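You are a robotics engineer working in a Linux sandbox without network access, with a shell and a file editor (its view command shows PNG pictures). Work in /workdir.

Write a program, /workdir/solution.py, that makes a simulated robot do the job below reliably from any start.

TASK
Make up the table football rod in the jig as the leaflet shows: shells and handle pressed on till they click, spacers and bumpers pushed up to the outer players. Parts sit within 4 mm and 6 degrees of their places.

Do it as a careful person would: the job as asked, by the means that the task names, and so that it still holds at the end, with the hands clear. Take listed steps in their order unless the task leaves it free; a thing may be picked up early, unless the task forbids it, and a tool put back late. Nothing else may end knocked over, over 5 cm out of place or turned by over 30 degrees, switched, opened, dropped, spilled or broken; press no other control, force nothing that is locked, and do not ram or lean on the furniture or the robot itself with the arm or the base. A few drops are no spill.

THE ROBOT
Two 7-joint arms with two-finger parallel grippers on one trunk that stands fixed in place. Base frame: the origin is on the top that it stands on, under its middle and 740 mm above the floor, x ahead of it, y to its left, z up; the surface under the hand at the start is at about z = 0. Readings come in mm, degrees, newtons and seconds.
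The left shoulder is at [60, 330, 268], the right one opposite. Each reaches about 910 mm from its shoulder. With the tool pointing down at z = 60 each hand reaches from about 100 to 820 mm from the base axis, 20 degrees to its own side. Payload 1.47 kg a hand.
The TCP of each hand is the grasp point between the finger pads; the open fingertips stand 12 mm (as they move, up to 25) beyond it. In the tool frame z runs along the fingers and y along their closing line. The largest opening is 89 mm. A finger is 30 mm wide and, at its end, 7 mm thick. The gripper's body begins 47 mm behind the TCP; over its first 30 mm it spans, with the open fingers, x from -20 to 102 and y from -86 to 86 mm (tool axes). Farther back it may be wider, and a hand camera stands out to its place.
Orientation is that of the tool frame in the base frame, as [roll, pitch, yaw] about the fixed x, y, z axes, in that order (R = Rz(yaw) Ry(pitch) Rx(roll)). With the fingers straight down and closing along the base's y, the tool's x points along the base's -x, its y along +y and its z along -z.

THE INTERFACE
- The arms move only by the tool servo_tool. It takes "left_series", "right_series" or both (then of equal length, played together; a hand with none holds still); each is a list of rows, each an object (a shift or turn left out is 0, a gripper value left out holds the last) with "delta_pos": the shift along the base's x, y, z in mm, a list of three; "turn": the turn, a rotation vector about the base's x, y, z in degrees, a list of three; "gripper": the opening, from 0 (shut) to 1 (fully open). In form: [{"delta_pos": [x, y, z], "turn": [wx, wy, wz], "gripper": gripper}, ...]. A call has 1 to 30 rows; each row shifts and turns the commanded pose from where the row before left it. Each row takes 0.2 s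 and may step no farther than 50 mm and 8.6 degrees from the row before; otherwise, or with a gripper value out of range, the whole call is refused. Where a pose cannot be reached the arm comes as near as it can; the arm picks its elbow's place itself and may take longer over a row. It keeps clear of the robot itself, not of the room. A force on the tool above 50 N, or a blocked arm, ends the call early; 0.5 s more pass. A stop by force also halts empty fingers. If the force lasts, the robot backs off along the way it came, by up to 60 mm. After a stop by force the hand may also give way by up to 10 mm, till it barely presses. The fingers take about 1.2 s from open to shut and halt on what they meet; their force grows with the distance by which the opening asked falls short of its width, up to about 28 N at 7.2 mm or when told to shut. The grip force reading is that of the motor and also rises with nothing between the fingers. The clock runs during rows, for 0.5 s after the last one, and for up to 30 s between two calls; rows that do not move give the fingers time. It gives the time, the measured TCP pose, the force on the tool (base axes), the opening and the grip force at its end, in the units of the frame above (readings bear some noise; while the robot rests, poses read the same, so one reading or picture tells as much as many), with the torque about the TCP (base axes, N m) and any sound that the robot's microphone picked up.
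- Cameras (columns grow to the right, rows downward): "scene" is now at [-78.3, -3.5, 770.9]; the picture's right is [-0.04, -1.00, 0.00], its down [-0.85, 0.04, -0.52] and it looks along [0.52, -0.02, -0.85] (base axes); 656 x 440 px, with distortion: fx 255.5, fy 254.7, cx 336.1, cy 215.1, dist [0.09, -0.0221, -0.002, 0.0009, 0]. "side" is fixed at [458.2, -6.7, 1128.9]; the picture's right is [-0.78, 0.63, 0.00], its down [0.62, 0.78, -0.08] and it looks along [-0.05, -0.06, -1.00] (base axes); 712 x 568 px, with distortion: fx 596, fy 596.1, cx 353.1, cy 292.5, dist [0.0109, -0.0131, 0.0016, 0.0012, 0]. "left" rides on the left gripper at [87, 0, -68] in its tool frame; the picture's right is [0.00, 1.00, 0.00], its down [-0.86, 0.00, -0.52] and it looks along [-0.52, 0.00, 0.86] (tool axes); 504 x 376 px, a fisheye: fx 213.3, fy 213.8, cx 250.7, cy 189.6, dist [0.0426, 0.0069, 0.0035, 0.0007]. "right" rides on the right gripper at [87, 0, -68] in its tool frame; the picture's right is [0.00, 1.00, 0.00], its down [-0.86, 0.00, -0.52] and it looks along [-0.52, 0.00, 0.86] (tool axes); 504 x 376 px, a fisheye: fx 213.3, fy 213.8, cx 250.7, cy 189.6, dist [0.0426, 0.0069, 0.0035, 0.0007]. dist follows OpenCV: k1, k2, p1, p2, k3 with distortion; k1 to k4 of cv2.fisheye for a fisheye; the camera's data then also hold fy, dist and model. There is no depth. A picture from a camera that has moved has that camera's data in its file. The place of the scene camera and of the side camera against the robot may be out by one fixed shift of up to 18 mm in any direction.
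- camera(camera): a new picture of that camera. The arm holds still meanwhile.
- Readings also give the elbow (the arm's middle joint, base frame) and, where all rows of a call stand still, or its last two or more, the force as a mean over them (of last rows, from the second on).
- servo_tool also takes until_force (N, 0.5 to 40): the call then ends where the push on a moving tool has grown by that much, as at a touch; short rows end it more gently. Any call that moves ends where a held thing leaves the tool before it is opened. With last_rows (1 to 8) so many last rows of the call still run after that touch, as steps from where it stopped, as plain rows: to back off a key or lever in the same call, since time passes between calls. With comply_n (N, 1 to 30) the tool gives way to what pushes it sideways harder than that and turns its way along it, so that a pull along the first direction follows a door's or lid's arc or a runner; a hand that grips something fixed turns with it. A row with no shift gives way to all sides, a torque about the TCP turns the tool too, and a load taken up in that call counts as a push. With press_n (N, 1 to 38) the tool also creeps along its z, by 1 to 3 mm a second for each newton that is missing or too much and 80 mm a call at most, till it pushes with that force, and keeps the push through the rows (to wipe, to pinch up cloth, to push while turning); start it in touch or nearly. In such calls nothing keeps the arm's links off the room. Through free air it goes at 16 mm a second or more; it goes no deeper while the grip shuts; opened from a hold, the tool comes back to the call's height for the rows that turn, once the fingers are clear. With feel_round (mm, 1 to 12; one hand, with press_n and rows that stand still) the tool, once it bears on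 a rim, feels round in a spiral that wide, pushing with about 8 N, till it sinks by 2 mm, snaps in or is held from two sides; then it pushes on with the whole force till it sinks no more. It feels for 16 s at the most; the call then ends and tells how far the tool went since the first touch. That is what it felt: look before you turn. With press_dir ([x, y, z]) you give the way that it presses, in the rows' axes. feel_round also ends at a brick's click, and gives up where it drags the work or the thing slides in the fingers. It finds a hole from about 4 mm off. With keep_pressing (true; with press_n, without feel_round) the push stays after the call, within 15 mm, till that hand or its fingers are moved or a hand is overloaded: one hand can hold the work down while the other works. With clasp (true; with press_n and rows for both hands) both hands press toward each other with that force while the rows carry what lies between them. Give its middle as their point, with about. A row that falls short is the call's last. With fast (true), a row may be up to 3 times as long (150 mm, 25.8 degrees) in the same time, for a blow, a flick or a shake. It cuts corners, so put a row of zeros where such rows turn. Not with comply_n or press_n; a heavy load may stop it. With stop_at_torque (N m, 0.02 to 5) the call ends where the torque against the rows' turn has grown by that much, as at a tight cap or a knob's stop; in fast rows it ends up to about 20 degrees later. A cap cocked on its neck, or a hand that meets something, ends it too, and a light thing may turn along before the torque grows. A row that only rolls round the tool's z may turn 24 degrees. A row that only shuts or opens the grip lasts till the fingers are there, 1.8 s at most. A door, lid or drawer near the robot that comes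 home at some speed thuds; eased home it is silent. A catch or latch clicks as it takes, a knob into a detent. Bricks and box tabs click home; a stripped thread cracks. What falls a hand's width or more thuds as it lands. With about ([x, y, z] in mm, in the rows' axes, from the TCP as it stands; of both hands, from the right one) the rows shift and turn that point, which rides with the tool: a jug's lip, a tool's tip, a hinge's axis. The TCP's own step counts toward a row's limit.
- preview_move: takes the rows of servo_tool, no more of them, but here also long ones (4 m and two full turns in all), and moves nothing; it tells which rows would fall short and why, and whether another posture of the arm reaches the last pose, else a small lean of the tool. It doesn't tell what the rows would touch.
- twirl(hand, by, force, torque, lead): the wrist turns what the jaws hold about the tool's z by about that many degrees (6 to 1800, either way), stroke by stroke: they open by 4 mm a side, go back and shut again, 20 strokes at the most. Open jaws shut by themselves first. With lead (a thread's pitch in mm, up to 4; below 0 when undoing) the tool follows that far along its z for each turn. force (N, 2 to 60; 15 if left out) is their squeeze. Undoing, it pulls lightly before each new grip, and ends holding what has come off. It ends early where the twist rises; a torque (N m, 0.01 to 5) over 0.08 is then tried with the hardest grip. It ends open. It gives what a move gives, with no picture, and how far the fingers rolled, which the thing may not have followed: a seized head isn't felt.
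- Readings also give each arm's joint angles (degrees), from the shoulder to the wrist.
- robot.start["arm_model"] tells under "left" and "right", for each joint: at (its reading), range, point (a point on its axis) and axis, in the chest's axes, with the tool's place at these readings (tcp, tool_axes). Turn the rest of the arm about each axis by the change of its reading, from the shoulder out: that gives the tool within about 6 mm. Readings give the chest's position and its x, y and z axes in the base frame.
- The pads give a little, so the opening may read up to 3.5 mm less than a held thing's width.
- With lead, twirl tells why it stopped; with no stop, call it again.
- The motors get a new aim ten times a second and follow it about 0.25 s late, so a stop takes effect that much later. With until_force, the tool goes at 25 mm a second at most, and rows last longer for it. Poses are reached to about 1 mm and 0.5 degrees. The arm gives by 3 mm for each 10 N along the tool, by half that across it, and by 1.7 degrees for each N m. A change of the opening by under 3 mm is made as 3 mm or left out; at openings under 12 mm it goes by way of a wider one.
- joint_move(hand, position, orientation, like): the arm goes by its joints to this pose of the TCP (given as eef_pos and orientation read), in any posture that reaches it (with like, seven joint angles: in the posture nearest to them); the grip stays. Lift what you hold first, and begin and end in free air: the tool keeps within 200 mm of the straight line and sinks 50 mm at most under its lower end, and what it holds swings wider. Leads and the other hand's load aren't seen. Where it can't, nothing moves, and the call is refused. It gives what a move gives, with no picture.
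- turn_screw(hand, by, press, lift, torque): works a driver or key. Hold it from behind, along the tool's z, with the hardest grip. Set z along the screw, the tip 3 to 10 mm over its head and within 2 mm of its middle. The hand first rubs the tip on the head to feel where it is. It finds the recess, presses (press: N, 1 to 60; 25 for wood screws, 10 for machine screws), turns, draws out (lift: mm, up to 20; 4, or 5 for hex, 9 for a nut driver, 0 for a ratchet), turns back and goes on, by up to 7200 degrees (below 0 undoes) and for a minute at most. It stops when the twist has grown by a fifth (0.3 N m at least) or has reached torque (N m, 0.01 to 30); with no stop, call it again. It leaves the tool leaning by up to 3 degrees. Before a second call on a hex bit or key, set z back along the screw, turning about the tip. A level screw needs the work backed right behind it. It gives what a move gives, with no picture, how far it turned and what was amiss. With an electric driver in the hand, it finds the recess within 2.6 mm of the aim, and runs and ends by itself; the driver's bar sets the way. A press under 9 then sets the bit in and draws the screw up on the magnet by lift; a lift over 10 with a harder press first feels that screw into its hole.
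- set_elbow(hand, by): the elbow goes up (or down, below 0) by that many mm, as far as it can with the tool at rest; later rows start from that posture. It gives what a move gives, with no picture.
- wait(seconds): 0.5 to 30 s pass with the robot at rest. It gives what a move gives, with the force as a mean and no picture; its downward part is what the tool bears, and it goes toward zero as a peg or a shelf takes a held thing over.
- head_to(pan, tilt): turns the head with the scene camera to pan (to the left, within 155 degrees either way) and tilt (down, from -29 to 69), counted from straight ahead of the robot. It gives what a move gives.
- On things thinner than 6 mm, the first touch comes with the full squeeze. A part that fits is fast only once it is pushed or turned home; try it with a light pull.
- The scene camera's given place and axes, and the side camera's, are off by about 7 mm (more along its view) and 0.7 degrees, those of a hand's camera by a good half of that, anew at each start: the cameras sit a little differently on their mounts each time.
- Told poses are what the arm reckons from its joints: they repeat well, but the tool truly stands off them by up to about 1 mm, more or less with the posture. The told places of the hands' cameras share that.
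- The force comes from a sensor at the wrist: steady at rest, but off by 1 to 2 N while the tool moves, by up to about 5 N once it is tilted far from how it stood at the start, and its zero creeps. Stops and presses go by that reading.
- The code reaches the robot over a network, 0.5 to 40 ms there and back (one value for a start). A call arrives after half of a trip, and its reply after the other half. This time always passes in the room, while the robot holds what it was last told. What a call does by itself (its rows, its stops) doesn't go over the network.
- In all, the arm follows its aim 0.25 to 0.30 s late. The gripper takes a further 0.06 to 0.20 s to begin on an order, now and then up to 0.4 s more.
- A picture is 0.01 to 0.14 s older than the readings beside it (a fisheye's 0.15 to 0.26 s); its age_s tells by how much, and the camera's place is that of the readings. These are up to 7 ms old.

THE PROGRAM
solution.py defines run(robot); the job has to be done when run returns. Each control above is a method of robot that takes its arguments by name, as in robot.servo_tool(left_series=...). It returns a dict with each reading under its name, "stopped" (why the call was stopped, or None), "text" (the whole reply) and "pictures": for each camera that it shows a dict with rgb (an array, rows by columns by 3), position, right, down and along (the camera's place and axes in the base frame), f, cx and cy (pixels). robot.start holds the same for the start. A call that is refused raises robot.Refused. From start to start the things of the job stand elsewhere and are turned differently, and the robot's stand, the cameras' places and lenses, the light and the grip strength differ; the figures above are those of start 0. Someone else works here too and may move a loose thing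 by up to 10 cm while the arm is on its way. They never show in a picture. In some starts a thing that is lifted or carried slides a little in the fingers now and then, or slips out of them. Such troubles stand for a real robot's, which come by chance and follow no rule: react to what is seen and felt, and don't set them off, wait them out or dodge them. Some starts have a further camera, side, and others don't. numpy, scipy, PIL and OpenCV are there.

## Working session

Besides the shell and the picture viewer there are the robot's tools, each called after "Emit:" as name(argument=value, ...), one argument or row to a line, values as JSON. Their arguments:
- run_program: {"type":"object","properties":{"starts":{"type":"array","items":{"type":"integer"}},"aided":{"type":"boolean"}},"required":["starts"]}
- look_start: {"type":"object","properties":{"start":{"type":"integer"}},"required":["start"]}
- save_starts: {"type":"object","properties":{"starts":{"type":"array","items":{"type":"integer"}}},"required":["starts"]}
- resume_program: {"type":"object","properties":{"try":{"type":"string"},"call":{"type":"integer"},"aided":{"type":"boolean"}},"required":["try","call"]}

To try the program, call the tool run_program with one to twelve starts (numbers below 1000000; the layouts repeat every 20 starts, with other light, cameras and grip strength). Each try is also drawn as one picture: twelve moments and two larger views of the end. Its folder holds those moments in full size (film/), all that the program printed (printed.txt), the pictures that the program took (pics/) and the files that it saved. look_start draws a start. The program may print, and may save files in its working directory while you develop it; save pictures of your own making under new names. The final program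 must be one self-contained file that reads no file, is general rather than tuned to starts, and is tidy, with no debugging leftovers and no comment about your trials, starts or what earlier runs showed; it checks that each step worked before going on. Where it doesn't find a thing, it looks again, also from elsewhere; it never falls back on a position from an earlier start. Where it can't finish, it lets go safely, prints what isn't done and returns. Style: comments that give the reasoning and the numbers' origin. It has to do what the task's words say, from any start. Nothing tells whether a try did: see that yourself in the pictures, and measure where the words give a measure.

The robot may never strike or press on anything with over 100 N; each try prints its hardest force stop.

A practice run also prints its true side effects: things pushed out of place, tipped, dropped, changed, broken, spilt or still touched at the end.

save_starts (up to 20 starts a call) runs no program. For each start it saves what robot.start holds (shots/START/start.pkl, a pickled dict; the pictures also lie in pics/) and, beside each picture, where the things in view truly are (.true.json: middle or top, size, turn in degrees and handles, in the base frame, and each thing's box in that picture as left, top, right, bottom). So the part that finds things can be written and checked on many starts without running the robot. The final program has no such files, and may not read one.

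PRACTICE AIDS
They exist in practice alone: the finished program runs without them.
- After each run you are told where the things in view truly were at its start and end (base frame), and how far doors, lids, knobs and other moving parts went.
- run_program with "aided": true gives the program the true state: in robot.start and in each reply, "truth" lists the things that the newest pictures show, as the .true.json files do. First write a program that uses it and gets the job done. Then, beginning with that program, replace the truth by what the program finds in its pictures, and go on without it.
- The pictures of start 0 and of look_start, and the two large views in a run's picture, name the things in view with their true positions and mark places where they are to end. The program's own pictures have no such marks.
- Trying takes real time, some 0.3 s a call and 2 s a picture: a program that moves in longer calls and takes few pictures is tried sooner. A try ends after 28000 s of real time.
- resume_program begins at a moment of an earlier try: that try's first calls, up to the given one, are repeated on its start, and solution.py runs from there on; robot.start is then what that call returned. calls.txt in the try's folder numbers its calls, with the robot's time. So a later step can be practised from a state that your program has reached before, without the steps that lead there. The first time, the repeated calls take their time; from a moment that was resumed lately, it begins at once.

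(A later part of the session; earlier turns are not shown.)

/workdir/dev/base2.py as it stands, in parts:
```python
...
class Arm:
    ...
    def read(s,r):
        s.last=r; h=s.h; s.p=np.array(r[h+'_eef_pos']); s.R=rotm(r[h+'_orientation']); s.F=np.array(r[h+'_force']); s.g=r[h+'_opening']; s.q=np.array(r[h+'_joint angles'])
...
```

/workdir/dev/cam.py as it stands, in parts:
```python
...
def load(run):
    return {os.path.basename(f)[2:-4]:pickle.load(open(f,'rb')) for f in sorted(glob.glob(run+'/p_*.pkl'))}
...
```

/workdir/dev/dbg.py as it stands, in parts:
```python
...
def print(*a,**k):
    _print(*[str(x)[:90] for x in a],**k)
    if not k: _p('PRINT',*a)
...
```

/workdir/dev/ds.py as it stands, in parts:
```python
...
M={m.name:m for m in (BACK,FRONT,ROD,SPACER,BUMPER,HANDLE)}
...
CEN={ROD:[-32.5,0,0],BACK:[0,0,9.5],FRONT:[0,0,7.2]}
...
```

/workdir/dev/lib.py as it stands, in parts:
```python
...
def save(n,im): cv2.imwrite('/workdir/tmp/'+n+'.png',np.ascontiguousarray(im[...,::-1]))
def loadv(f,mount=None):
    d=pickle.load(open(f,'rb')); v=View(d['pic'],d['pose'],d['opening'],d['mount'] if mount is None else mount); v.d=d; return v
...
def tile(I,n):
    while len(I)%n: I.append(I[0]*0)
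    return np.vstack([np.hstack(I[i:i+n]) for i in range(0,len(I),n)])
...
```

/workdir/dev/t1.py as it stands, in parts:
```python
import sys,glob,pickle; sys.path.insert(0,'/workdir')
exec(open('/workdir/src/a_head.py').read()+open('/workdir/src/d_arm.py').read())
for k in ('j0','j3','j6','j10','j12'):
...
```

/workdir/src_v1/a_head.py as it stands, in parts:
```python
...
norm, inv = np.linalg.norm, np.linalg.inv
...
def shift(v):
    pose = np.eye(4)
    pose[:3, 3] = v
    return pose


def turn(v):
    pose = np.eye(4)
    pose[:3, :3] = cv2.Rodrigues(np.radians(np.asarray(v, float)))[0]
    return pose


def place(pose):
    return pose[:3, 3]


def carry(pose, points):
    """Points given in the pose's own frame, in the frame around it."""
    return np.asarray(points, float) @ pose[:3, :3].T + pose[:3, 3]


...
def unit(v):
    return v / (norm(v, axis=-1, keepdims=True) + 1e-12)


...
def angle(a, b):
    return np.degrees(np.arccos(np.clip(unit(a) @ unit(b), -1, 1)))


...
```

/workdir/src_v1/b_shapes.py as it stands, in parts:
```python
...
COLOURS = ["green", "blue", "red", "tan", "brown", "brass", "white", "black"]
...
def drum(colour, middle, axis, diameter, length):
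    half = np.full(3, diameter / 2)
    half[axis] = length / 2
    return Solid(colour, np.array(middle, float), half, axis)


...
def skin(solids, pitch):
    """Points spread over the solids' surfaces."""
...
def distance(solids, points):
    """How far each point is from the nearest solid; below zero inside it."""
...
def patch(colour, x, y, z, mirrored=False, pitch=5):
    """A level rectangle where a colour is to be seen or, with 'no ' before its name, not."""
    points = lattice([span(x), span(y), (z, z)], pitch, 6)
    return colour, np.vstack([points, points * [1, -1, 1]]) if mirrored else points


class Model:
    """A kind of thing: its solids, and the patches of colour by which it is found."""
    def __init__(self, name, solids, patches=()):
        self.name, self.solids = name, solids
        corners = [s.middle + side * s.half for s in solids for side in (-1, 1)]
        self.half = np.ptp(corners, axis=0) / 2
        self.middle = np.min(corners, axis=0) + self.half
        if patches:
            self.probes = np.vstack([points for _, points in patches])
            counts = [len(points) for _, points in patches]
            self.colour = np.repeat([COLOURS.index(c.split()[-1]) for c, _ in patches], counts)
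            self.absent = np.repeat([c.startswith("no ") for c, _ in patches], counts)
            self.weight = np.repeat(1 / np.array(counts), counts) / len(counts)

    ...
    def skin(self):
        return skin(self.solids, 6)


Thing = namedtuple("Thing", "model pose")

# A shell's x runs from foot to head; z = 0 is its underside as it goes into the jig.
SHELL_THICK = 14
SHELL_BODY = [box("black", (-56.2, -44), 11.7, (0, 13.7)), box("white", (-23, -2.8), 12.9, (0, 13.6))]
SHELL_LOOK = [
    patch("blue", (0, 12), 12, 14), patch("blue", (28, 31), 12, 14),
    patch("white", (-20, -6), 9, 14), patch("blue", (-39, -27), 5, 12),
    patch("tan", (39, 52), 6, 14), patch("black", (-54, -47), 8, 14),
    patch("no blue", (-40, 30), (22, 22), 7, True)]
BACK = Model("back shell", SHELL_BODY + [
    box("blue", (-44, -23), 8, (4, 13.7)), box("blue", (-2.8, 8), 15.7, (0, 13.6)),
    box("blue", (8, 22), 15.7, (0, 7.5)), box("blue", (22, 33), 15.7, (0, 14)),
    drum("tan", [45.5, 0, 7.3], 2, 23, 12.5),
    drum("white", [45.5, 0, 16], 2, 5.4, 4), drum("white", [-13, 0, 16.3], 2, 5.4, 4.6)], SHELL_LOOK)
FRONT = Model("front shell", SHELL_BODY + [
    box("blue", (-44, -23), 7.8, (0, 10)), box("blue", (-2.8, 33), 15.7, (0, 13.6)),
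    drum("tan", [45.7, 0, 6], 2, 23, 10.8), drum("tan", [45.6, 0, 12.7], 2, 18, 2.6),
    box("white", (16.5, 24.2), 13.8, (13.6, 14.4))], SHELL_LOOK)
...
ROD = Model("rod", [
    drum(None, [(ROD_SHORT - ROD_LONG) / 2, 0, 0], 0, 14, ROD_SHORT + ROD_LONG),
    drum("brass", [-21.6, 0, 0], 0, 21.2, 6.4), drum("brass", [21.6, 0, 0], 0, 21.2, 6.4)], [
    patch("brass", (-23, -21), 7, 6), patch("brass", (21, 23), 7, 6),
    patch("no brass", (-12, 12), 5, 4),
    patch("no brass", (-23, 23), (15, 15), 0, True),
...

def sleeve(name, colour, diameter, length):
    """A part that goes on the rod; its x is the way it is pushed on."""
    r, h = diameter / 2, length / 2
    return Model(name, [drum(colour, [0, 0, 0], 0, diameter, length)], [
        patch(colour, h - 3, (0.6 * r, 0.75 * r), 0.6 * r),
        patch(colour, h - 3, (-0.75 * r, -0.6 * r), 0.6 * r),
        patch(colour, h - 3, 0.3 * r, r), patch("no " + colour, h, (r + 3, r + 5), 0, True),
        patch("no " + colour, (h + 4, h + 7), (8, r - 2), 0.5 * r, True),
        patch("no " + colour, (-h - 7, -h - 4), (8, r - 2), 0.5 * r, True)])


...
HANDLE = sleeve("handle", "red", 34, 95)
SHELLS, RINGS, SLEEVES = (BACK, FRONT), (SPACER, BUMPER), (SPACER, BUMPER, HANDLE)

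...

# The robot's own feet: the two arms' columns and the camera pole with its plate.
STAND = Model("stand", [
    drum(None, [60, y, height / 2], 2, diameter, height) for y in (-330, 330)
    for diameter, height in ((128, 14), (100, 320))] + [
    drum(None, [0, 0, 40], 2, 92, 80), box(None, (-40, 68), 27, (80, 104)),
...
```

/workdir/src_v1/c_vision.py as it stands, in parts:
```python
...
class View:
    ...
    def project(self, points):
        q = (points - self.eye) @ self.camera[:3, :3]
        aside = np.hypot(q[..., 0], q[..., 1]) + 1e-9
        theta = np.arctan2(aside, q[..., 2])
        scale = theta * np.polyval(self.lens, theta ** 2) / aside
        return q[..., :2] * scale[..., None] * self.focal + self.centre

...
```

View /workdir/start0/pics/000_side.png

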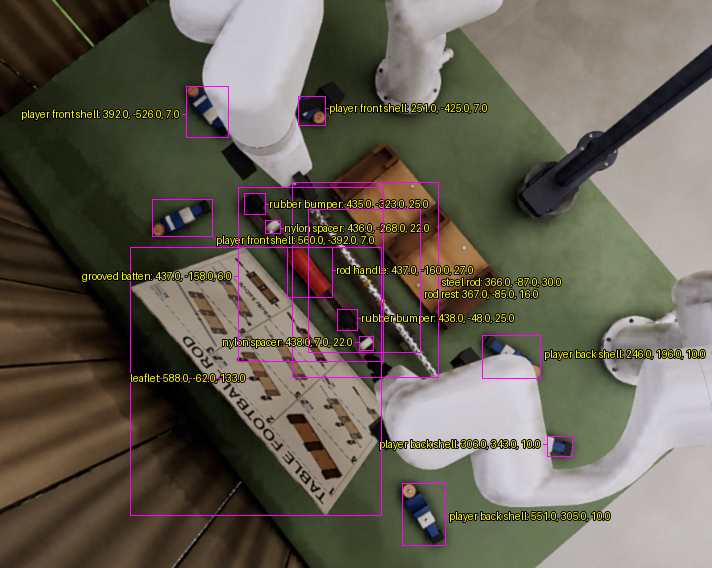

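```bash
cd /workdir && for f in ds m3 k2 t9 vw tr lib; do echo "#### $f"; cat dev/$f.py; done; ls runs/014_start1 | head -30; du -sh runs; df -h . | tail -1
```

```text
#### ds
# data set of fits with the truth
from lib import *
M={m.name:m for m in (BACK,FRONT,ROD,SPACER,BUMPER,HANDLE)}
KEY={BACK:'back',FRONT:'front',ROD:'steel',SPACER:'spacer',BUMPER:'bumper',HANDLE:'handle'}
CEN={ROD:[-32.5,0,0],BACK:[0,0,9.5],FRONT:[0,0,7.2]}
def true_pose(m,p,truth):
    c0=np.array(CEN.get(m,[0,0,0.])); c=carry(p,c0)
    T=[x for x in truth if KEY[m] in x['name']]
    if not T: return None,None
    x=min(T,key=lambda x:norm(x['centre']-c)); q=p.copy()
    if m in SHELLS: q=flat(0,0,0,x['yaw']+90)
    q[:3,3]=x['centre']-q[:3,:3]@c0
    return q,x
def build(pat='014_*'):
    MT=pickle.load(open('../tmp/mounts.pkl','rb')); D=[]
    for r in sorted(glob.glob('../runs/'+pat)):
        s=int(r.split('start')[1]); prev=None
        for who,name,pose,vs,res,share in pickle.load(open(r+'/fits.pkl','rb')):
            f=f'{r}/v_{vs[-1]:03d}.pkl'; d=pickle.load(open(f,'rb')); m=M[name]
            q,x=true_pose(m,pose,d['truth'])
            w=who+('2' if who==prev=='sight' else ''); prev=who
            if q is None or norm(place(q)-place(pose))>16: continue
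            if m in SHELLS and x['tilt']==0 and abs(q[2,3])<.8: q[2,3]=0
            if m is BACK and w=='confirm' and abs(q[2,3]-24)<.8: q[2,3]=24
            D.append(dict(who=w,name=name,f=f,mount=MT.get((s,d['hand'])) if '014_' in r else None,prior=pose,true=q,tilt=x['tilt'],s=s,n=vs[-1]))
    return D
if __name__=='__main__':
    D=build(); pickle.dump(D,open('../tmp/ds.pkl','wb'))
    from collections import Counter; print(Counter((d['name'],d['who']) for d in D))
    I=[]
    for name in M:
        S=[d for d in D if d['name']==name and d['who']=='sight2' and d['tilt'] in(0,90,88)]
        for d in (S[0],S[-1]):
            v=loadv(d['f'],d['mount']); im=draw(v,M[name],d['true'],f=2); c=v.project(carry(v.tool,[10,0,15]))*2
            I.append(cv2.getRectSubPix(im,(260,460),(float(c[0]),float(c[1])-40)))
    save('v',tile(I,6))
#### m3
from ds import *
D=pickle.load(open('../tmp/ds.pkl','rb'))

R={}
for d in D:
    if d['name'] not in sys.argv[1:]: continue
    m=M[d['name']]; v=loadv(d['f'],d['mount']); w=d['who']; p=d['prior'].copy()
    if d['s'] in(12,14): p[:3,3]=place(d['true'])
    doubt={'l':LYING*([1,1,1,0,1,.1] if m is ROD or m in RINGS else 1),'s':np.array([3,.3,3,.3,.5 if m in RINGS else 4,.5]),'c':SEATED}[w[0]]
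    q,sh=fit(m,p,[v],doubt,(12,8,5,3,3) if w=='sight2' else (8,5,3,3))
    e=inv(d['true'])@q; e=np.r_[place(e),Rotation.from_matrix(e[:3,:3]).as_rotvec(degrees=True)]
    fw=np.sign(v.tool[:3,0]@q[:3,0])
    if d['tilt'] in(0,88,89,90): R.setdefault((d['name'],w,fw),[]).append(np.r_[e,sh])
    if d['tilt'] not in(0,88,89,90) or abs(e[:3]).max()>1.8 or sh<.55: print('  ',d['s'],d['n'],d['name'],w,e.round(1),'%.2f'%sh,'t',d['tilt'])
for k in sorted(R): a=np.array(R[k])[:,[0,1,2,4,5,6]]; print(*k,len(a),a.mean(0).round(1),a.std(0).round(1))
#### k2
from lib import *
from t9 import JIGS
def cal(views,jig,zs=0.05):
    def pose_of(x): return jig@flat(x[6],x[7],0,x[8])
    def misses(x):
        for view in views: view.set_mount(x[:6])
        screws=carry(pose_of(x),SCREWS)
        return np.concatenate([view.project(screws[i])-uv for view,i,uv in seen])
    x=np.zeros(9); D=np.array([4,4,5,.5,.5,.5,20,20,5])
    for reach in (18,4):
        seen=[(view,i,find_screw(view,screw,reach)) for view in views for i,screw in enumerate(carry(pose_of(x),SCREWS))]
        seen=[s for s in seen if s[2] is not None]
        sig=np.repeat([np.hypot(.25,KIN*213/norm(v.eye-carry(jig,SCREWS[i]))) for v,i,_ in seen],2)
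        for scale in (30,10,3,2,2):
            m=misses(x)/sig; J=np.array([misses(x+.01*D*e)/sig-m for e in np.eye(9)])/.01
            w=1/(1+(m/scale)**2); H=J*w@J.T+np.eye(9); x=x-D*np.linalg.solve(H,J*w@m+x/D)
        m=misses(x)
    return x,pose_of(x),len(seen),np.median(abs(m)),np.sqrt(np.diag(inv(H)))*D
R={}
for r in sorted(glob.glob('../runs/014_*')):
    s=int(r.split('start')[1]); J=flat(*JIGS[s%20],0,0); V=[loadv(f'{r}/v_{n:03d}.pkl',np.zeros(6)) for n in range(22)]
    for h in('right','left'):
        o=[]
        for KIN,idx in ((.3,range(4,16)),(.3,range(22)),(.05,range(22))):
            W=[V[i] for i in idx if V[i].d['hand']==h]
            for v in W: v.set_mount(np.zeros(6))
            x,p,n,m,sd=cal(W,J@flat(2,-2,0,1)); e=np.r_[(place(p)-place(J))[:2],bearing(p[:3,0])]; R.setdefault((KIN,len(W)),[]).append(e); o+=[e,n,'%.2f'%m]
            if (KIN,len(idx))==(.3,22): R[s,h]=x[:6]; xx=x[:6]
        print(s,h[0],*o,xx.round(1))
print(sd)
for k in R:
    if not isinstance(k[1],str): print(k,np.sqrt(np.mean(np.square(R[k]),0)))
pickle.dump(R,open('../tmp/mounts.pkl','wb'))
#### t9
# offline planner test on the true layouts
from lib import *
JIGS={0:(240,-90),1:(190,-90),2:(190,-40),3:(240,10),4:(240,-90),5:(190,-90),6:(240,10),7:(240,-90),8:(190,-90),9:(240,-140),10:(190,-90),11:(240,-90),12:(240,10),13:(240,10),14:(240,10),15:(140,-40),16:(140,-40),17:(240,210),18:(240,-140),19:(240,10)}
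def thing(t):
    n=t['name']; x,y,z=t['centre']; a=t['yaw']
    if 'back' in n: return Thing(BACK,flat(x,y,0,a+90))
    if 'front' in n: return Thing(FRONT,flat(x,y,0,a+90))
    if 'steel' in n: return Thing(ROD,flat(x,y,30,a+90)@shift(32.5*X))
    if 'spacer' in n: return Thing(SPACER,flat(x,y,22.5,a))
    if 'bumper' in n: return Thing(BUMPER,flat(x,y,25,a))
    if 'handle' in n: return Thing(HANDLE,flat(x,y,27,a+180))
    if 'batten' in n: return Thing(BATTEN,flat(x,y,0,a+90))
    if 'rest' in n: return Thing(REST,flat(x,y,0,a+90))
    return Thing(LEAFLET,flat(x,y,0,a+90)@shift(-96.5*X))
def mk(n):
    a=Arm.__new__(Arm); a.name=n; a.side=1 if n=='left' else -1; a.shoulder=np.array([60,330*a.side,268.]); return a
def bench(s):
    T={}
    for f in glob.glob(f'../shots/{s}/pics/*.true.json'):
        for t in json.load(open(f))['things']: T[(t['name'],tuple(t['centre']))]=thing(t)
    B=Bench(); B.jig=flat(*JIGS[s],0,0); B.loose=[t for t in T.values() if t.model in HOLDS]; B.fixtures=[t for t in T.values() if t.model not in HOLDS]
    return B
arms=[mk('left'),mk('right')]
def d(p,B):
    a,b=p.source@p.hold.tool,p.target@p.hold.tool; w=way_out(p.arm,Thing(p.part.model,p.source),p.hold,B.things(p.part))
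    return '%s%s:%.0f(%.0f/%.0f>%.0f/%.0f)%s'%(p.arm.name[0].upper(),p.part.model.name[:2],p.cost,lean_and_twist(a)[1],angle(a[:3,2],-Z),lean_and_twist(b)[1],angle(b[:3,2],-Z),'S%.0f'%norm(w) if w.any() else '')
if __name__=='__main__':
  for s in map(int,sys.argv[1:]):
    B=bench(s); t=time.time(); o=[]
    def stage(part,seat):
        sp=B.spots(arms,part,seat)
        for _ in range(8):
            Q=B.plans(arms,part,list(islice(sp,8)),-25*Z,False)
            if Q:
                o.append('STAGE['+d(Q[0],B)+str(place(Q[0].target)[:2].round())+']'); B.loose=[x for x in B.loose if x is not part]+[Thing(part.model,Q[0].target)]; return True
    i=0
    while i<len(STEPS) and len(o)<20:
        st=STEPS[i]; und=lambda m:[x for x in STEPS[i:] if x.model is m]
        if st.model is ROD:
            A=copy(B); A.loose=[x for x in A.loose if x.model is not ROD]+[Thing(ROD,B.jig@st.seat)]
            if any((not P or P[0].cost>DETOUR) and stage(part,B.jig@l.seat) for l,part,P in A.allot(arms,und(FRONT))): continue
        _,part,P=B.allot(arms,und(st.model))[0]
        if st.model in SHELLS and (not P or P[0].cost>DETOUR) and stage(part,B.jig@st.seat): continue
        if not P: o.append('FAIL '+st.name); break
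        o.append(d(P[0],B)); B.loose=[x for x in B.loose if x is not part]; B.built.append(Thing(st.model,B.jig@st.seat)); i+=1
    print(s,round(time.time()-t),*o,flush=True)
#### vw
# vw.py run:n ... -> tmp/v.png
from lib import *
I=[]
for a in sys.argv[1:]:
    r,n=a.split(':'); v=loadv(f'../runs/{r}/v_{int(n):03d}.pkl'); im=np.ascontiguousarray(v.d['pic']['rgb']); cv2.putText(im,a,(5,14),0,.45,(255,255,0)); I.append(im)
save('v',tile(I,min(3,len(I))))
#### tr
# tr.py run from to [filter] : true places in the saved views
import pickle,sys,numpy as np
np.set_printoptions(precision=1,suppress=True)
r,a,b=sys.argv[1],int(sys.argv[2]),int(sys.argv[3]); flt=sys.argv[4:] 
last={}
for n in range(a,b+1):
    try: d=pickle.load(open(f'/workdir/runs/{r}/v_{n:03d}.pkl','rb'))
    except FileNotFoundError: break
    o=[]
    for t in d['truth'] or []:
        if flt and not any(f in t['name'] for f in flt): continue
        s='%s%s/%.0f/t%s'%(t['name'].replace('player ','').replace(' shell',''),str(np.array(t['centre'])).replace('  ',' '),t['yaw'],t['tilt'])
        k=(t['name'],tuple(np.round(np.array(t['centre'])/0.7)),t['tilt'])
        if k not in last: o.append(s); last[k]=1
    if o: print(n,'c%d'%d['call'],d['hand'][0],*o)
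#### lib
import glob,pickle,json,os,time,sys
exec(''.join(open(f).read() for f in sorted(glob.glob('/workdir/src/*.py'))))
np.set_printoptions(precision=2,suppress=True,linewidth=200)
def save(n,im): cv2.imwrite('/workdir/tmp/'+n+'.png',np.ascontiguousarray(im[...,::-1]))
def loadv(f,mount=None):
    d=pickle.load(open(f,'rb')); v=View(d['pic'],d['pose'],d['opening'],d['mount'] if mount is None else mount); v.d=d; return v
def draw(v,model,pose,im=None,f=3,reach=3):
    if im is None: im=cv2.resize((255*np.clip(v.tone/1.6,0,1)).astype(np.uint8),None,fx=f,fy=f,interpolation=cv2.INTER_CUBIC)
    P,uv,n,w=find_edges(model,pose,v,reach)
    for a,b,ww in zip(v.project(carry(pose,P)),uv,w):
        a=tuple(np.int32((a+.5)*f)); b=tuple(np.int32((b+.5)*f))
        if ww>.3: cv2.line(im,a,b,(255,255,0))
        cv2.circle(im,a,1,(0,255,0) if ww>.3 else (255,0,255),-1)
    return im
def crop(v,im,pose,w=420,h=420,f=3):
    c=v.project(place(pose))*f; return cv2.getRectSubPix(im,(w,h),(float(c[0]),float(c[1])))
def tile(I,n):
    while len(I)%n: I.append(I[0]*0)
    return np.vstack([np.hstack(I[i:i+n]) for i in range(0,len(I),n)])
def loadp(f,hand,mount):
    d=pickle.load(open(f,'rb')); s=d['state']
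    P=shift(s[hand+'_eef_pos']); P[:3,:3]=Rotation.from_euler('xyz',s[hand+'_orientation'],degrees=True).as_matrix()
    v=View(d['pictures'][hand],P,s[hand+'_opening'],np.array(mount,float)); v.d=d; return v
def pic(v): return np.ascontiguousarray((255*np.clip(v.tone/1.6,0,1)).astype(np.uint8))
calls.txt
film
film.png
fits.pkl
log.txt
pics
printed.txt
solution.py
v_000.pkl
v_001.pkl
v_002.pkl
v_003.pkl
v_004.pkl
v_005.pkl
v_006.pkl
v_007.pkl
v_008.pkl
v_009.pkl
v_010.pkl
v_011.pkl
v_012.pkl
v_013.pkl
v_014.pkl
v_015.pkl
v_016.pkl
v_017.pkl
v_018.pkl
v_019.pkl
v_020.pkl
v_021.pkl
1.6G	runs
/dev/vda        252G  3.1G   79G   4% /
```

```bash
cd /workdir && for r in runs/014_*; do b=$(basename $r); n=$(grep -c "left the tool" $r/log.txt); echo "$b slips-lines $n  $(tail -1 $r/log.txt)"; done; for b in 014_start1 014_start3 014_start10 014_start11 014_start12 014_start14 014_start2; do echo == $b; grep -B4 "PRINT.*left the tool" runs/$b/log.txt | grep -E "TAKE|PRINT|sight" | cut -c1-150; done
```

```text
014_start1 slips-lines 4  c609 1067s END real 1612 cpu 119
014_start10 slips-lines 2  c589 1045s END real 1604 cpu 123
014_start11 slips-lines 0  c271 458s END real 685 cpu 65
014_start12 slips-lines 2  c687 1112s END real 1778 cpu 117
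014_start14 slips-lines 0  c294 371s END real 570 cpu 70
014_start15 slips-lines 6  c816 963s END real 1461 cpu 168
014_start16 slips-lines 0  c153 254s END real 374 cpu 34
014_start17 slips-lines 0  c330 567s END real 764 cpu 66
014_start2 slips-lines 0  c743 1293s END real 1906 cpu 122
014_start3 slips-lines 6  c554 949s END real 1436 cpu 103
014_start5 slips-lines 0  c676 1074s END real 1633 cpu 118
014_start9 slips-lines 4  c482 840s END real 1239 cpu 111
== 014_start1
c150 256s    fit sight back shell [31] [-2.4 -0.5 -2.   0.1  0.8 -0.6] share 0.96 like 0.87 err [ 0.7 -0.3 -2.9] -0.5 tilt 0
c151 257s PRINT Looking again: stopped in row 5 (left hand): the held thing left the tool; the commanded p
c185 322s    fit sight back shell [39] [-2.2 -0.6 -1.7  0.2  1.  -0.4] share 0.96 like 0.90 err [ 1.   0.  -2.8] -0.5 tilt 0
c186 323s PRINT Looking again: stopped in row 5 (left hand): the held thing left the tool; the commanded p
== 014_start3
c131 229s    fit sight back shell [31] [-1.8 -0.3 -0.4  0.   0.7 -0. ] share 0.86 like 0.89 err [-0.   1.  -1.1] -0.1 tilt 0
c133 234s PRINT Looking again: stopped in row 13 (left hand): the held thing left the tool; the commanded 
c168 294s    fit sight back shell [39] [-0.4 -0.2 -0.2  0.1  0.3 -0.1] share 0.68 like 0.60 err [-0.7 -0.2 -0.7] 0.4 tilt 0
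c169 295s PRINT Looking again: stopped in row 5 (left hand): the held thing left the tool; the commanded p
c554 949s PRINT CRASH stopped in row 14 (right hand): the held thing left the tool; the commanded pose is now th
== 014_start10
c125 240s    fit sight back shell [31] [ 0.5 -0.2 -0.5  0.1 -0.6 -0.1] share 0.71 like 0.78 err [-1.   0.2 -1.2] 0.2 tilt 0
c127 244s PRINT Looking again: stopped in row 6 (left hand): the held thing left the tool; the commanded p
== 014_start11
== 014_start12
c544 882s    fit sight front shell [86] [ 1.4 -0.1  3.1 -0.  -1.  -0.2] share 0.75 like 0.82 err [-1.3 -0.7  3.6] -0.4 tilt 0
c546 887s PRINT Looking again: stopped in row 11 (right hand): the held thing left the tool; the commanded
== 014_start14
== 014_start2
```

```bash
cd /workdir && python3 - <<'E'
import pickle,glob,numpy as np
np.set_printoptions(precision=1,suppress=True)
for r in sorted(glob.glob('runs/014_*')):
    seen=set(); o=[]
    for f in sorted(glob.glob(r+'/v_*.pkl')):
        d=pickle.load(open(f,'rb'))
        if d['load']: continue
        for t in d['truth'] or []:
            n=t['name']; z=t['centre'][2]
            odd=('shell' in n and (t['tilt']>3 or not (abs(z-9.5)<1 or abs(z-7.2)<1 or abs(z-33.5)<1.2 or abs(z-45.5)<1.5))) or (any(k in n for k in('spacer','bumper','handle')) and (z<20 or t['tilt']<85))
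            k=(n,tuple(np.round(np.array(t['centre'])/3)))
            if odd and k not in seen: seen.add(k); o.append('%s:%s %s t%s'%(f[-7:-4],n.replace('player ',''),np.array(t['centre']),t['tilt']))
    print(r[5:],*o,sep='\n    ')
print(t)
E
```

```text
014_start1
014_start10
014_start11
014_start12
    070:back shell [ 221. -155.   40.] t7
    087:front shell [338. -81.  16.] t177
014_start14
014_start15
014_start16
014_start17
014_start2
    074:back shell [ 193. -190.   38.] t4
    074:back shell [191. -39.  35.] t2
    074:front shell [ 192. -190.   49.] t4
    083:back shell [190. -39.  35.] t2
014_start3
    093:back shell [ 242. -138.   38.] t5
    093:back shell [241.  11.  35.] t2
    093:front shell [ 241. -138.   50.] t5
    093:front shell [240.  11.  47.] t2
014_start5
014_start9
    057:back shell [242.   9.  44.] t11
    057:front shell [240.   9.  56.] t11
{'name': 'rod handle', 'centre': [475.0, -140.0, 27.0], 'size': [34.0, 34.0, 95.0], 'yaw': -92.0, 'tilt': 89, 'foot_top_z': [9.0, 45.0]}
```

```bash
cd /workdir/dev && cat > /tmp/q.py <<'E'
import sys; sys.path.insert(0,'/workdir/dev')
from ds import *
D=pickle.load(open('../tmp/ds.pkl','rb')); I=[]
for d in [d for d in D if d['name']=='handle'][:5]:
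    v=loadv(d['f'],d['mount']); im=cv2.resize(v.d['pic']['rgb'],None,fx=1.3,fy=1.3); c=v.project(place(d['true']))*1.3
    I.append(cv2.getRectSubPix(im,(240,330),(float(c[0]),float(c[1])))); print(d['who'],d['s'],d['n'])
for n in (87,88,89):
    v=loadv(f'../runs/014_start12/v_{n:03d}.pkl'); im=cv2.resize(v.d['pic']['rgb'],None,fx=3,fy=3,interpolation=cv2.INTER_CUBIC); c=v.project(np.array([338,-81,16.]))*3
    I.append(cv2.getRectSubPix(im,(240,330),(float(c[0]),float(c[1]))))
for name in('spacer','bumper'):
    d=[d for d in D if d['name']==name and d['who']=='sight2'][1]
    v=loadv(d['f'],d['mount']); im=cv2.resize(v.d['pic']['rgb'],None,fx=2,fy=2); c=v.project(place(d['true']))*2
    I.append(cv2.getRectSubPix(im,(240,330),(float(c[0]),float(c[1]))))
save('v',tile(I,5))
E
python3 /tmp/q.py
```

```text
locate 1 84
sight 1 85
sight2 1 86
locate 10 91
sight 10 92
```

View /workdir/tmp/v.png

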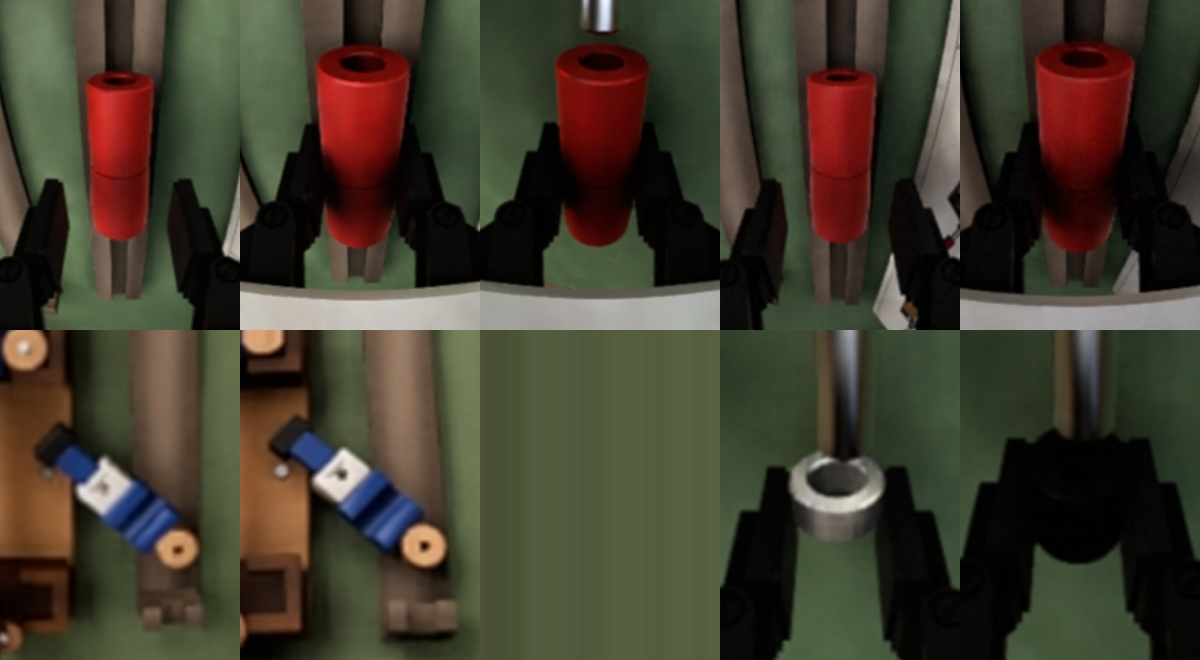

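```bash
cd /workdir
python3 - <<'E'
import re
def sub(f,a,b):
    s=open(f).read(); assert s.count(a)==1,(f,a,s.count(a)); open(f,'w').write(s.replace(a,b))
sub('src/a_head.py','''def place(pose):''','''def nudged(pose, by):
    """A pose after a shift and a turn, six numbers, in its own axes."""
    return pose @ shift(by[:3]) @ turn(by[3:])


def place(pose):''')
f='src/b_shapes.py'
sub(f,'''        self.middle = np.min(corners, axis=0) + self.half
''','''        self.middle = np.min(corners, axis=0) + self.half
        self.paint = np.array([COLOURS.index(s.colour) if s.colour else -1 for s in solids])
''')
sub(f,'''        return skin(self.solids, 6)

''','''        return skin(self.solids, 6)

    @cached_property
    def facets(self):
        """Points of the coloured outer surface, with their normals and colours."""
        points = skin([s for s in self.solids if s.colour], 2 + self.half[0] ** 0.25)
        points = points[distance(self.solids, points) > -0.1]
        slopes = np.transpose([distance(self.solids, points + e) - distance(self.solids, points - e)
                               for e in np.eye(3) / 2])
        outer = norm(slopes, axis=1) > 0.4          # not where two solids abut
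        owner = np.argmin([distance([s], points) for s in self.solids], 0)
        return points[outer], unit(slopes[outer]), self.paint[owner[outer]]

''')
s=open(f).read()
a=s.index('def sleeve('); b=s.index('SHELLS, RINGS, SLEEVES =')
s=s[:a]+'''def sleeve(name, colour, *sections):
    """A part that goes on the rod, as (from, to, diameter) along x, the way it is pushed on."""
    h, r = sections[-1][1], sections[0][2] / 2
    return Model(name, [drum(colour, (a + b) / 2 * X, 0, d, b - a) for a, b, d in sections], [
        patch(colour, h - 2.5, (0.6 * r, 0.75 * r), 0.6 * r),
        patch(colour, h - 2.5, (-0.75 * r, -0.6 * r), 0.6 * r),
        patch(colour, h - 2.5, 0.3 * r, r), patch("no " + colour, h, (r + 3, r + 5), 0, True),
        patch("no " + colour, (h + 4.5, h + 7.5), (8, r - 2), 0.5 * r, True),
        patch("no " + colour, (-h - 7.5, -h - 4.5), (8, r - 2), 0.5 * r, True)])


SPACER = sleeve("spacer", "white", (-5.5, 5.5, 25))
BUMPER = sleeve("bumper", "black", (-12.2, 12.2, 29.2))
HANDLE = sleeve("handle", "red", (-46.5, 2.5, 32.8), (2.5, 46.9, 31))
LENGTH = {SPACER: 12, BUMPER: 26, HANDLE: 95}       # with the rounded edges, which pictures miss
'''+s[b:]
open(f,'w').write(s)
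sub(f,'''# The robot's own feet: the two arms' columns and the camera pole with its plate.
STAND = Model("stand", [
    drum(None, [60, y, height / 2], 2, diameter, height) for y in (-330, 330)
    for diameter, height in ((128, 14), (100, 320))] + [''','''# The robot's own feet: the camera pole with its plate, and the two arms' columns with the room
# that preview_move insists on round them.
STAND = Model("stand", [
    drum(None, [60, y, height / 2], 2, diameter, height) for y in (-330, 330)
    for diameter, height in ((170, 90), (148, 320))] + [''')
E
cd dev && python3 m3.py spacer bumper handle | tail -30; python3 -c "
from lib import *
for m in (BACK,FRONT,ROD,SPACER,BUMPER,HANDLE): print(m.name,len(m.facets[0]))"
```

```text
   15 80 spacer sight2 [-3.5 -0.  -2.7 -0.   0.1  0. ] 0.50 t 90
   15 81 spacer confirm [ 0.2  0.1  1.1 -0.  -0.6  0.7] 0.38 t 90
   2 62 spacer confirm [-1.9  0.4  2.1 -0.  -0.1 -0.6] 0.87 t 90
   2 66 spacer confirm [ 0.3 -0.3  0.9  0.  -0.2 -0.1] 0.43 t 90
   2 82 bumper sight2 [-1.2 -0.2 -1.8 -0.  -0.   0. ] 0.69 t 90
   2 91 bumper sight2 [-1.9 -0.6 -2.1 -0.  -0.  -0. ] 0.64 t 90
   3 67 spacer sight [ 0.3 -0.4  0.5 -0.   0.   0. ] 0.00 t 90
   3 68 spacer sight2 [ 0.9 -0.2  0.5  0.   0.   0. ] 0.00 t 90
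   3 69 spacer confirm [ 0.3 -0.3  0.4  0.  -0.3 -0.2] 0.46 t 90
   3 73 spacer confirm [-0.   0.6 -0.   0.  -0.6 -0.4] 0.49 t 90
   3 76 bumper sight2 [-1.9 -0.4 -1.8 -0.  -0.   0. ] 0.78 t 90
bumper confirm -1.0 1 [-0.7 -0.5  0.2 -0.3  0.1  0.8] [0. 0. 0. 0. 0. 0.]
bumper confirm 1.0 7 [ 0.3  0.   0.7 -0.5  0.   0.7] [0.3 0.5 0.5 0.2 0.4 0. ]
bumper locate -1.0 4 [-0.3  0.3  0.1  0.   0.   0.9] [0.3 0.5 0.  0.  0.  0. ]
bumper locate 1.0 9 [ 0.1  0.1  0.1 -0.   0.   0.9] [0.5 0.3 0.1 0.  0.1 0.1]
bumper sight -1.0 1 [ 1.4 -0.1 -1.7  0.   0.   0.6] [0. 0. 0. 0. 0. 0.]
bumper sight 1.0 12 [ 0.6 -0.1  0.2 -0.   0.   0.8] [2.2 0.4 1.7 0.  0.  0.1]
bumper sight2 -1.0 1 [ 0.7 -0.2 -1.7  0.   0.   1. ] [0. 0. 0. 0. 0. 0.]
bumper sight2 1.0 12 [-1.6 -0.  -1.5 -0.   0.   0.8] [0.6 0.3 0.7 0.  0.  0.1]
handle locate 1.0 4 [ 0.1 -0.3 -0.1 -0.3  0.4  0.9] [0.1 0.2 0.1 0.  0.4 0. ]
handle sight 1.0 4 [ 0.1 -0.2 -0.2 -0.9 -1.   1. ] [0.1 0.3 0.4 0.2 0.3 0. ]
handle sight2 1.0 4 [-0.3 -0.2 -1.  -0.1 -1.   1. ] [0.6 0.3 0.6 0.5 0.1 0. ]
spacer confirm -1.0 1 [-1.9  0.4  2.1 -0.1 -0.6  0.9] [0. 0. 0. 0. 0. 0.]
spacer confirm 1.0 8 [ 0.1 -0.   0.5 -0.3 -0.1  0.4] [0.2 0.6 0.6 0.2 0.4 0. ]
spacer locate -1.0 4 [-0.2  0.6  0.5 -0.  -0.   0.8] [0.5 0.4 0.  0.  0.  0.1]
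spacer locate 1.0 5 [ 0.2  0.3  0.6 -0.1  0.   1. ] [0.3 0.4 0.  0.  0.  0. ]
spacer sight -1.0 1 [-0.2  0.1  0.2  0.   0.   0.6] [0. 0. 0. 0. 0. 0.]
spacer sight 1.0 8 [-0.5 -0.2 -0.2 -0.  -0.   0.7] [2.  0.2 1.6 0.1 0.  0.3]
spacer sight2 -1.0 1 [ 0.5  0.1 -0.2 -0.  -0.   0.6] [0. 0. 0. 0. 0. 0.]
spacer sight2 1.0 8 [-1.3 -0.  -1.1  0.   0.   0.5] [1.6 0.4 1.  0.  0.  0.3]
back shell 671
front shell 626
rod 112
spacer 258
bumper 354
handle 785
```

```bash
cd /workdir/dev && cat > /tmp/q.py <<'E'
import sys; sys.path.insert(0,'/workdir/dev')
from ds import *
D=pickle.load(open('../tmp/ds.pkl','rb')); last=None
for d in D:
    if not d['who'].startswith('sight'): continue
    x=pickle.load(open(d['f'],'rb')); c=carry(inv(x['pose']),carry(d['true'],CEN.get(M[d['name']],[0,0,0])))
    if d['who']=='sight': last=(d['s'],d['n'],c); continue
    if last and last[:2]==(d['s'],d['n']-1):
        e=c-last[2]
        if norm(e)>1.3 or d['tilt'] not in (0,88,89,90): print(d['s'],d['n'],d['name'],'slide in tool axes',e.round(1),'tilt',d['tilt'],'lean %.0f'%angle(x['pose'][:3,2],-Z))
E
python3 /tmp/q.py; sed -i 's/for KIN,idx in .*/for KIN,idx in ((.3,range(16)),(.3,range(22))):/; s/^pickle.dump(R.*//' k2.py; python3 k2.py | tail -3
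```

```text
1 62 front shell slide in tool axes [ 1.2 -0.5  2.4] tilt 5 lean 1
1 66 front shell slide in tool axes [-0.4  0.1  9.5] tilt 8 lean 0
1 74 spacer slide in tool axes [-1.4  0.8 -0.1] tilt 90 lean 15
10 40 back shell slide in tool axes [-0.4 -0.2 -0.5] tilt 1 lean 0
11 47 front shell slide in tool axes [ 1.2 -0.8  0.5] tilt 0 lean 1
11 51 front shell slide in tool axes [ 1.7 -0.3  0.6] tilt 0 lean 0
11 55 front shell slide in tool axes [-0.6 -1.  -0.2] tilt 1 lean 12
12 24 back shell slide in tool axes [ 1.8 -0.6  0.6] tilt 0 lean 0
12 32 back shell slide in tool axes [-1.5 -0.3 -0.6] tilt 1 lean 0
12 60 front shell slide in tool axes [-1.8 -0.6  0.4] tilt 0 lean 0
12 69 front shell slide in tool axes [-1.4 -0.5  2.9] tilt 7 lean 1
12 95 front shell slide in tool axes [-0.5 -0.7  1.8] tilt 4 lean 0
14 26 back shell slide in tool axes [ 0.1 -0.8  1.5] tilt 3 lean 0
15 50 back shell slide in tool axes [-0.4  0.2  2. ] tilt 3 lean 0
15 58 front shell slide in tool axes [ 0.9 -0.4  2.1] tilt 4 lean 12
2 49 front shell slide in tool axes [ 0.2 -0.2  2. ] tilt 4 lean 0
2 53 front shell slide in tool axes [-0.2 -0.4 -0.2] tilt 1 lean 1
2 57 front shell slide in tool axes [ 0.6 -0.1  2. ] tilt 4 lean 0
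3 52 rod slide in tool axes [-0.9 -0.8 -0.5] tilt 90 lean 0
3 64 front shell slide in tool axes [ 0.3 -1.3  1.3] tilt 2 lean 0
9 56 front shell slide in tool axes [ 1.3 -0.5  0.6] tilt 2 lean 0
9 60 front shell slide in tool axes [-1.7  0.7 -0.2] tilt 1 lean 0
9 69 front shell slide in tool axes [-1.3 -0.6  1.2] tilt 3 lean 0
[0.31 0.25 0.19 0.06 0.08 0.07 0.11 0.11 0.09]
(0.3, 8) [0.37 0.3  0.13]
(0.3, 11) [0.37 0.31 0.08]
```

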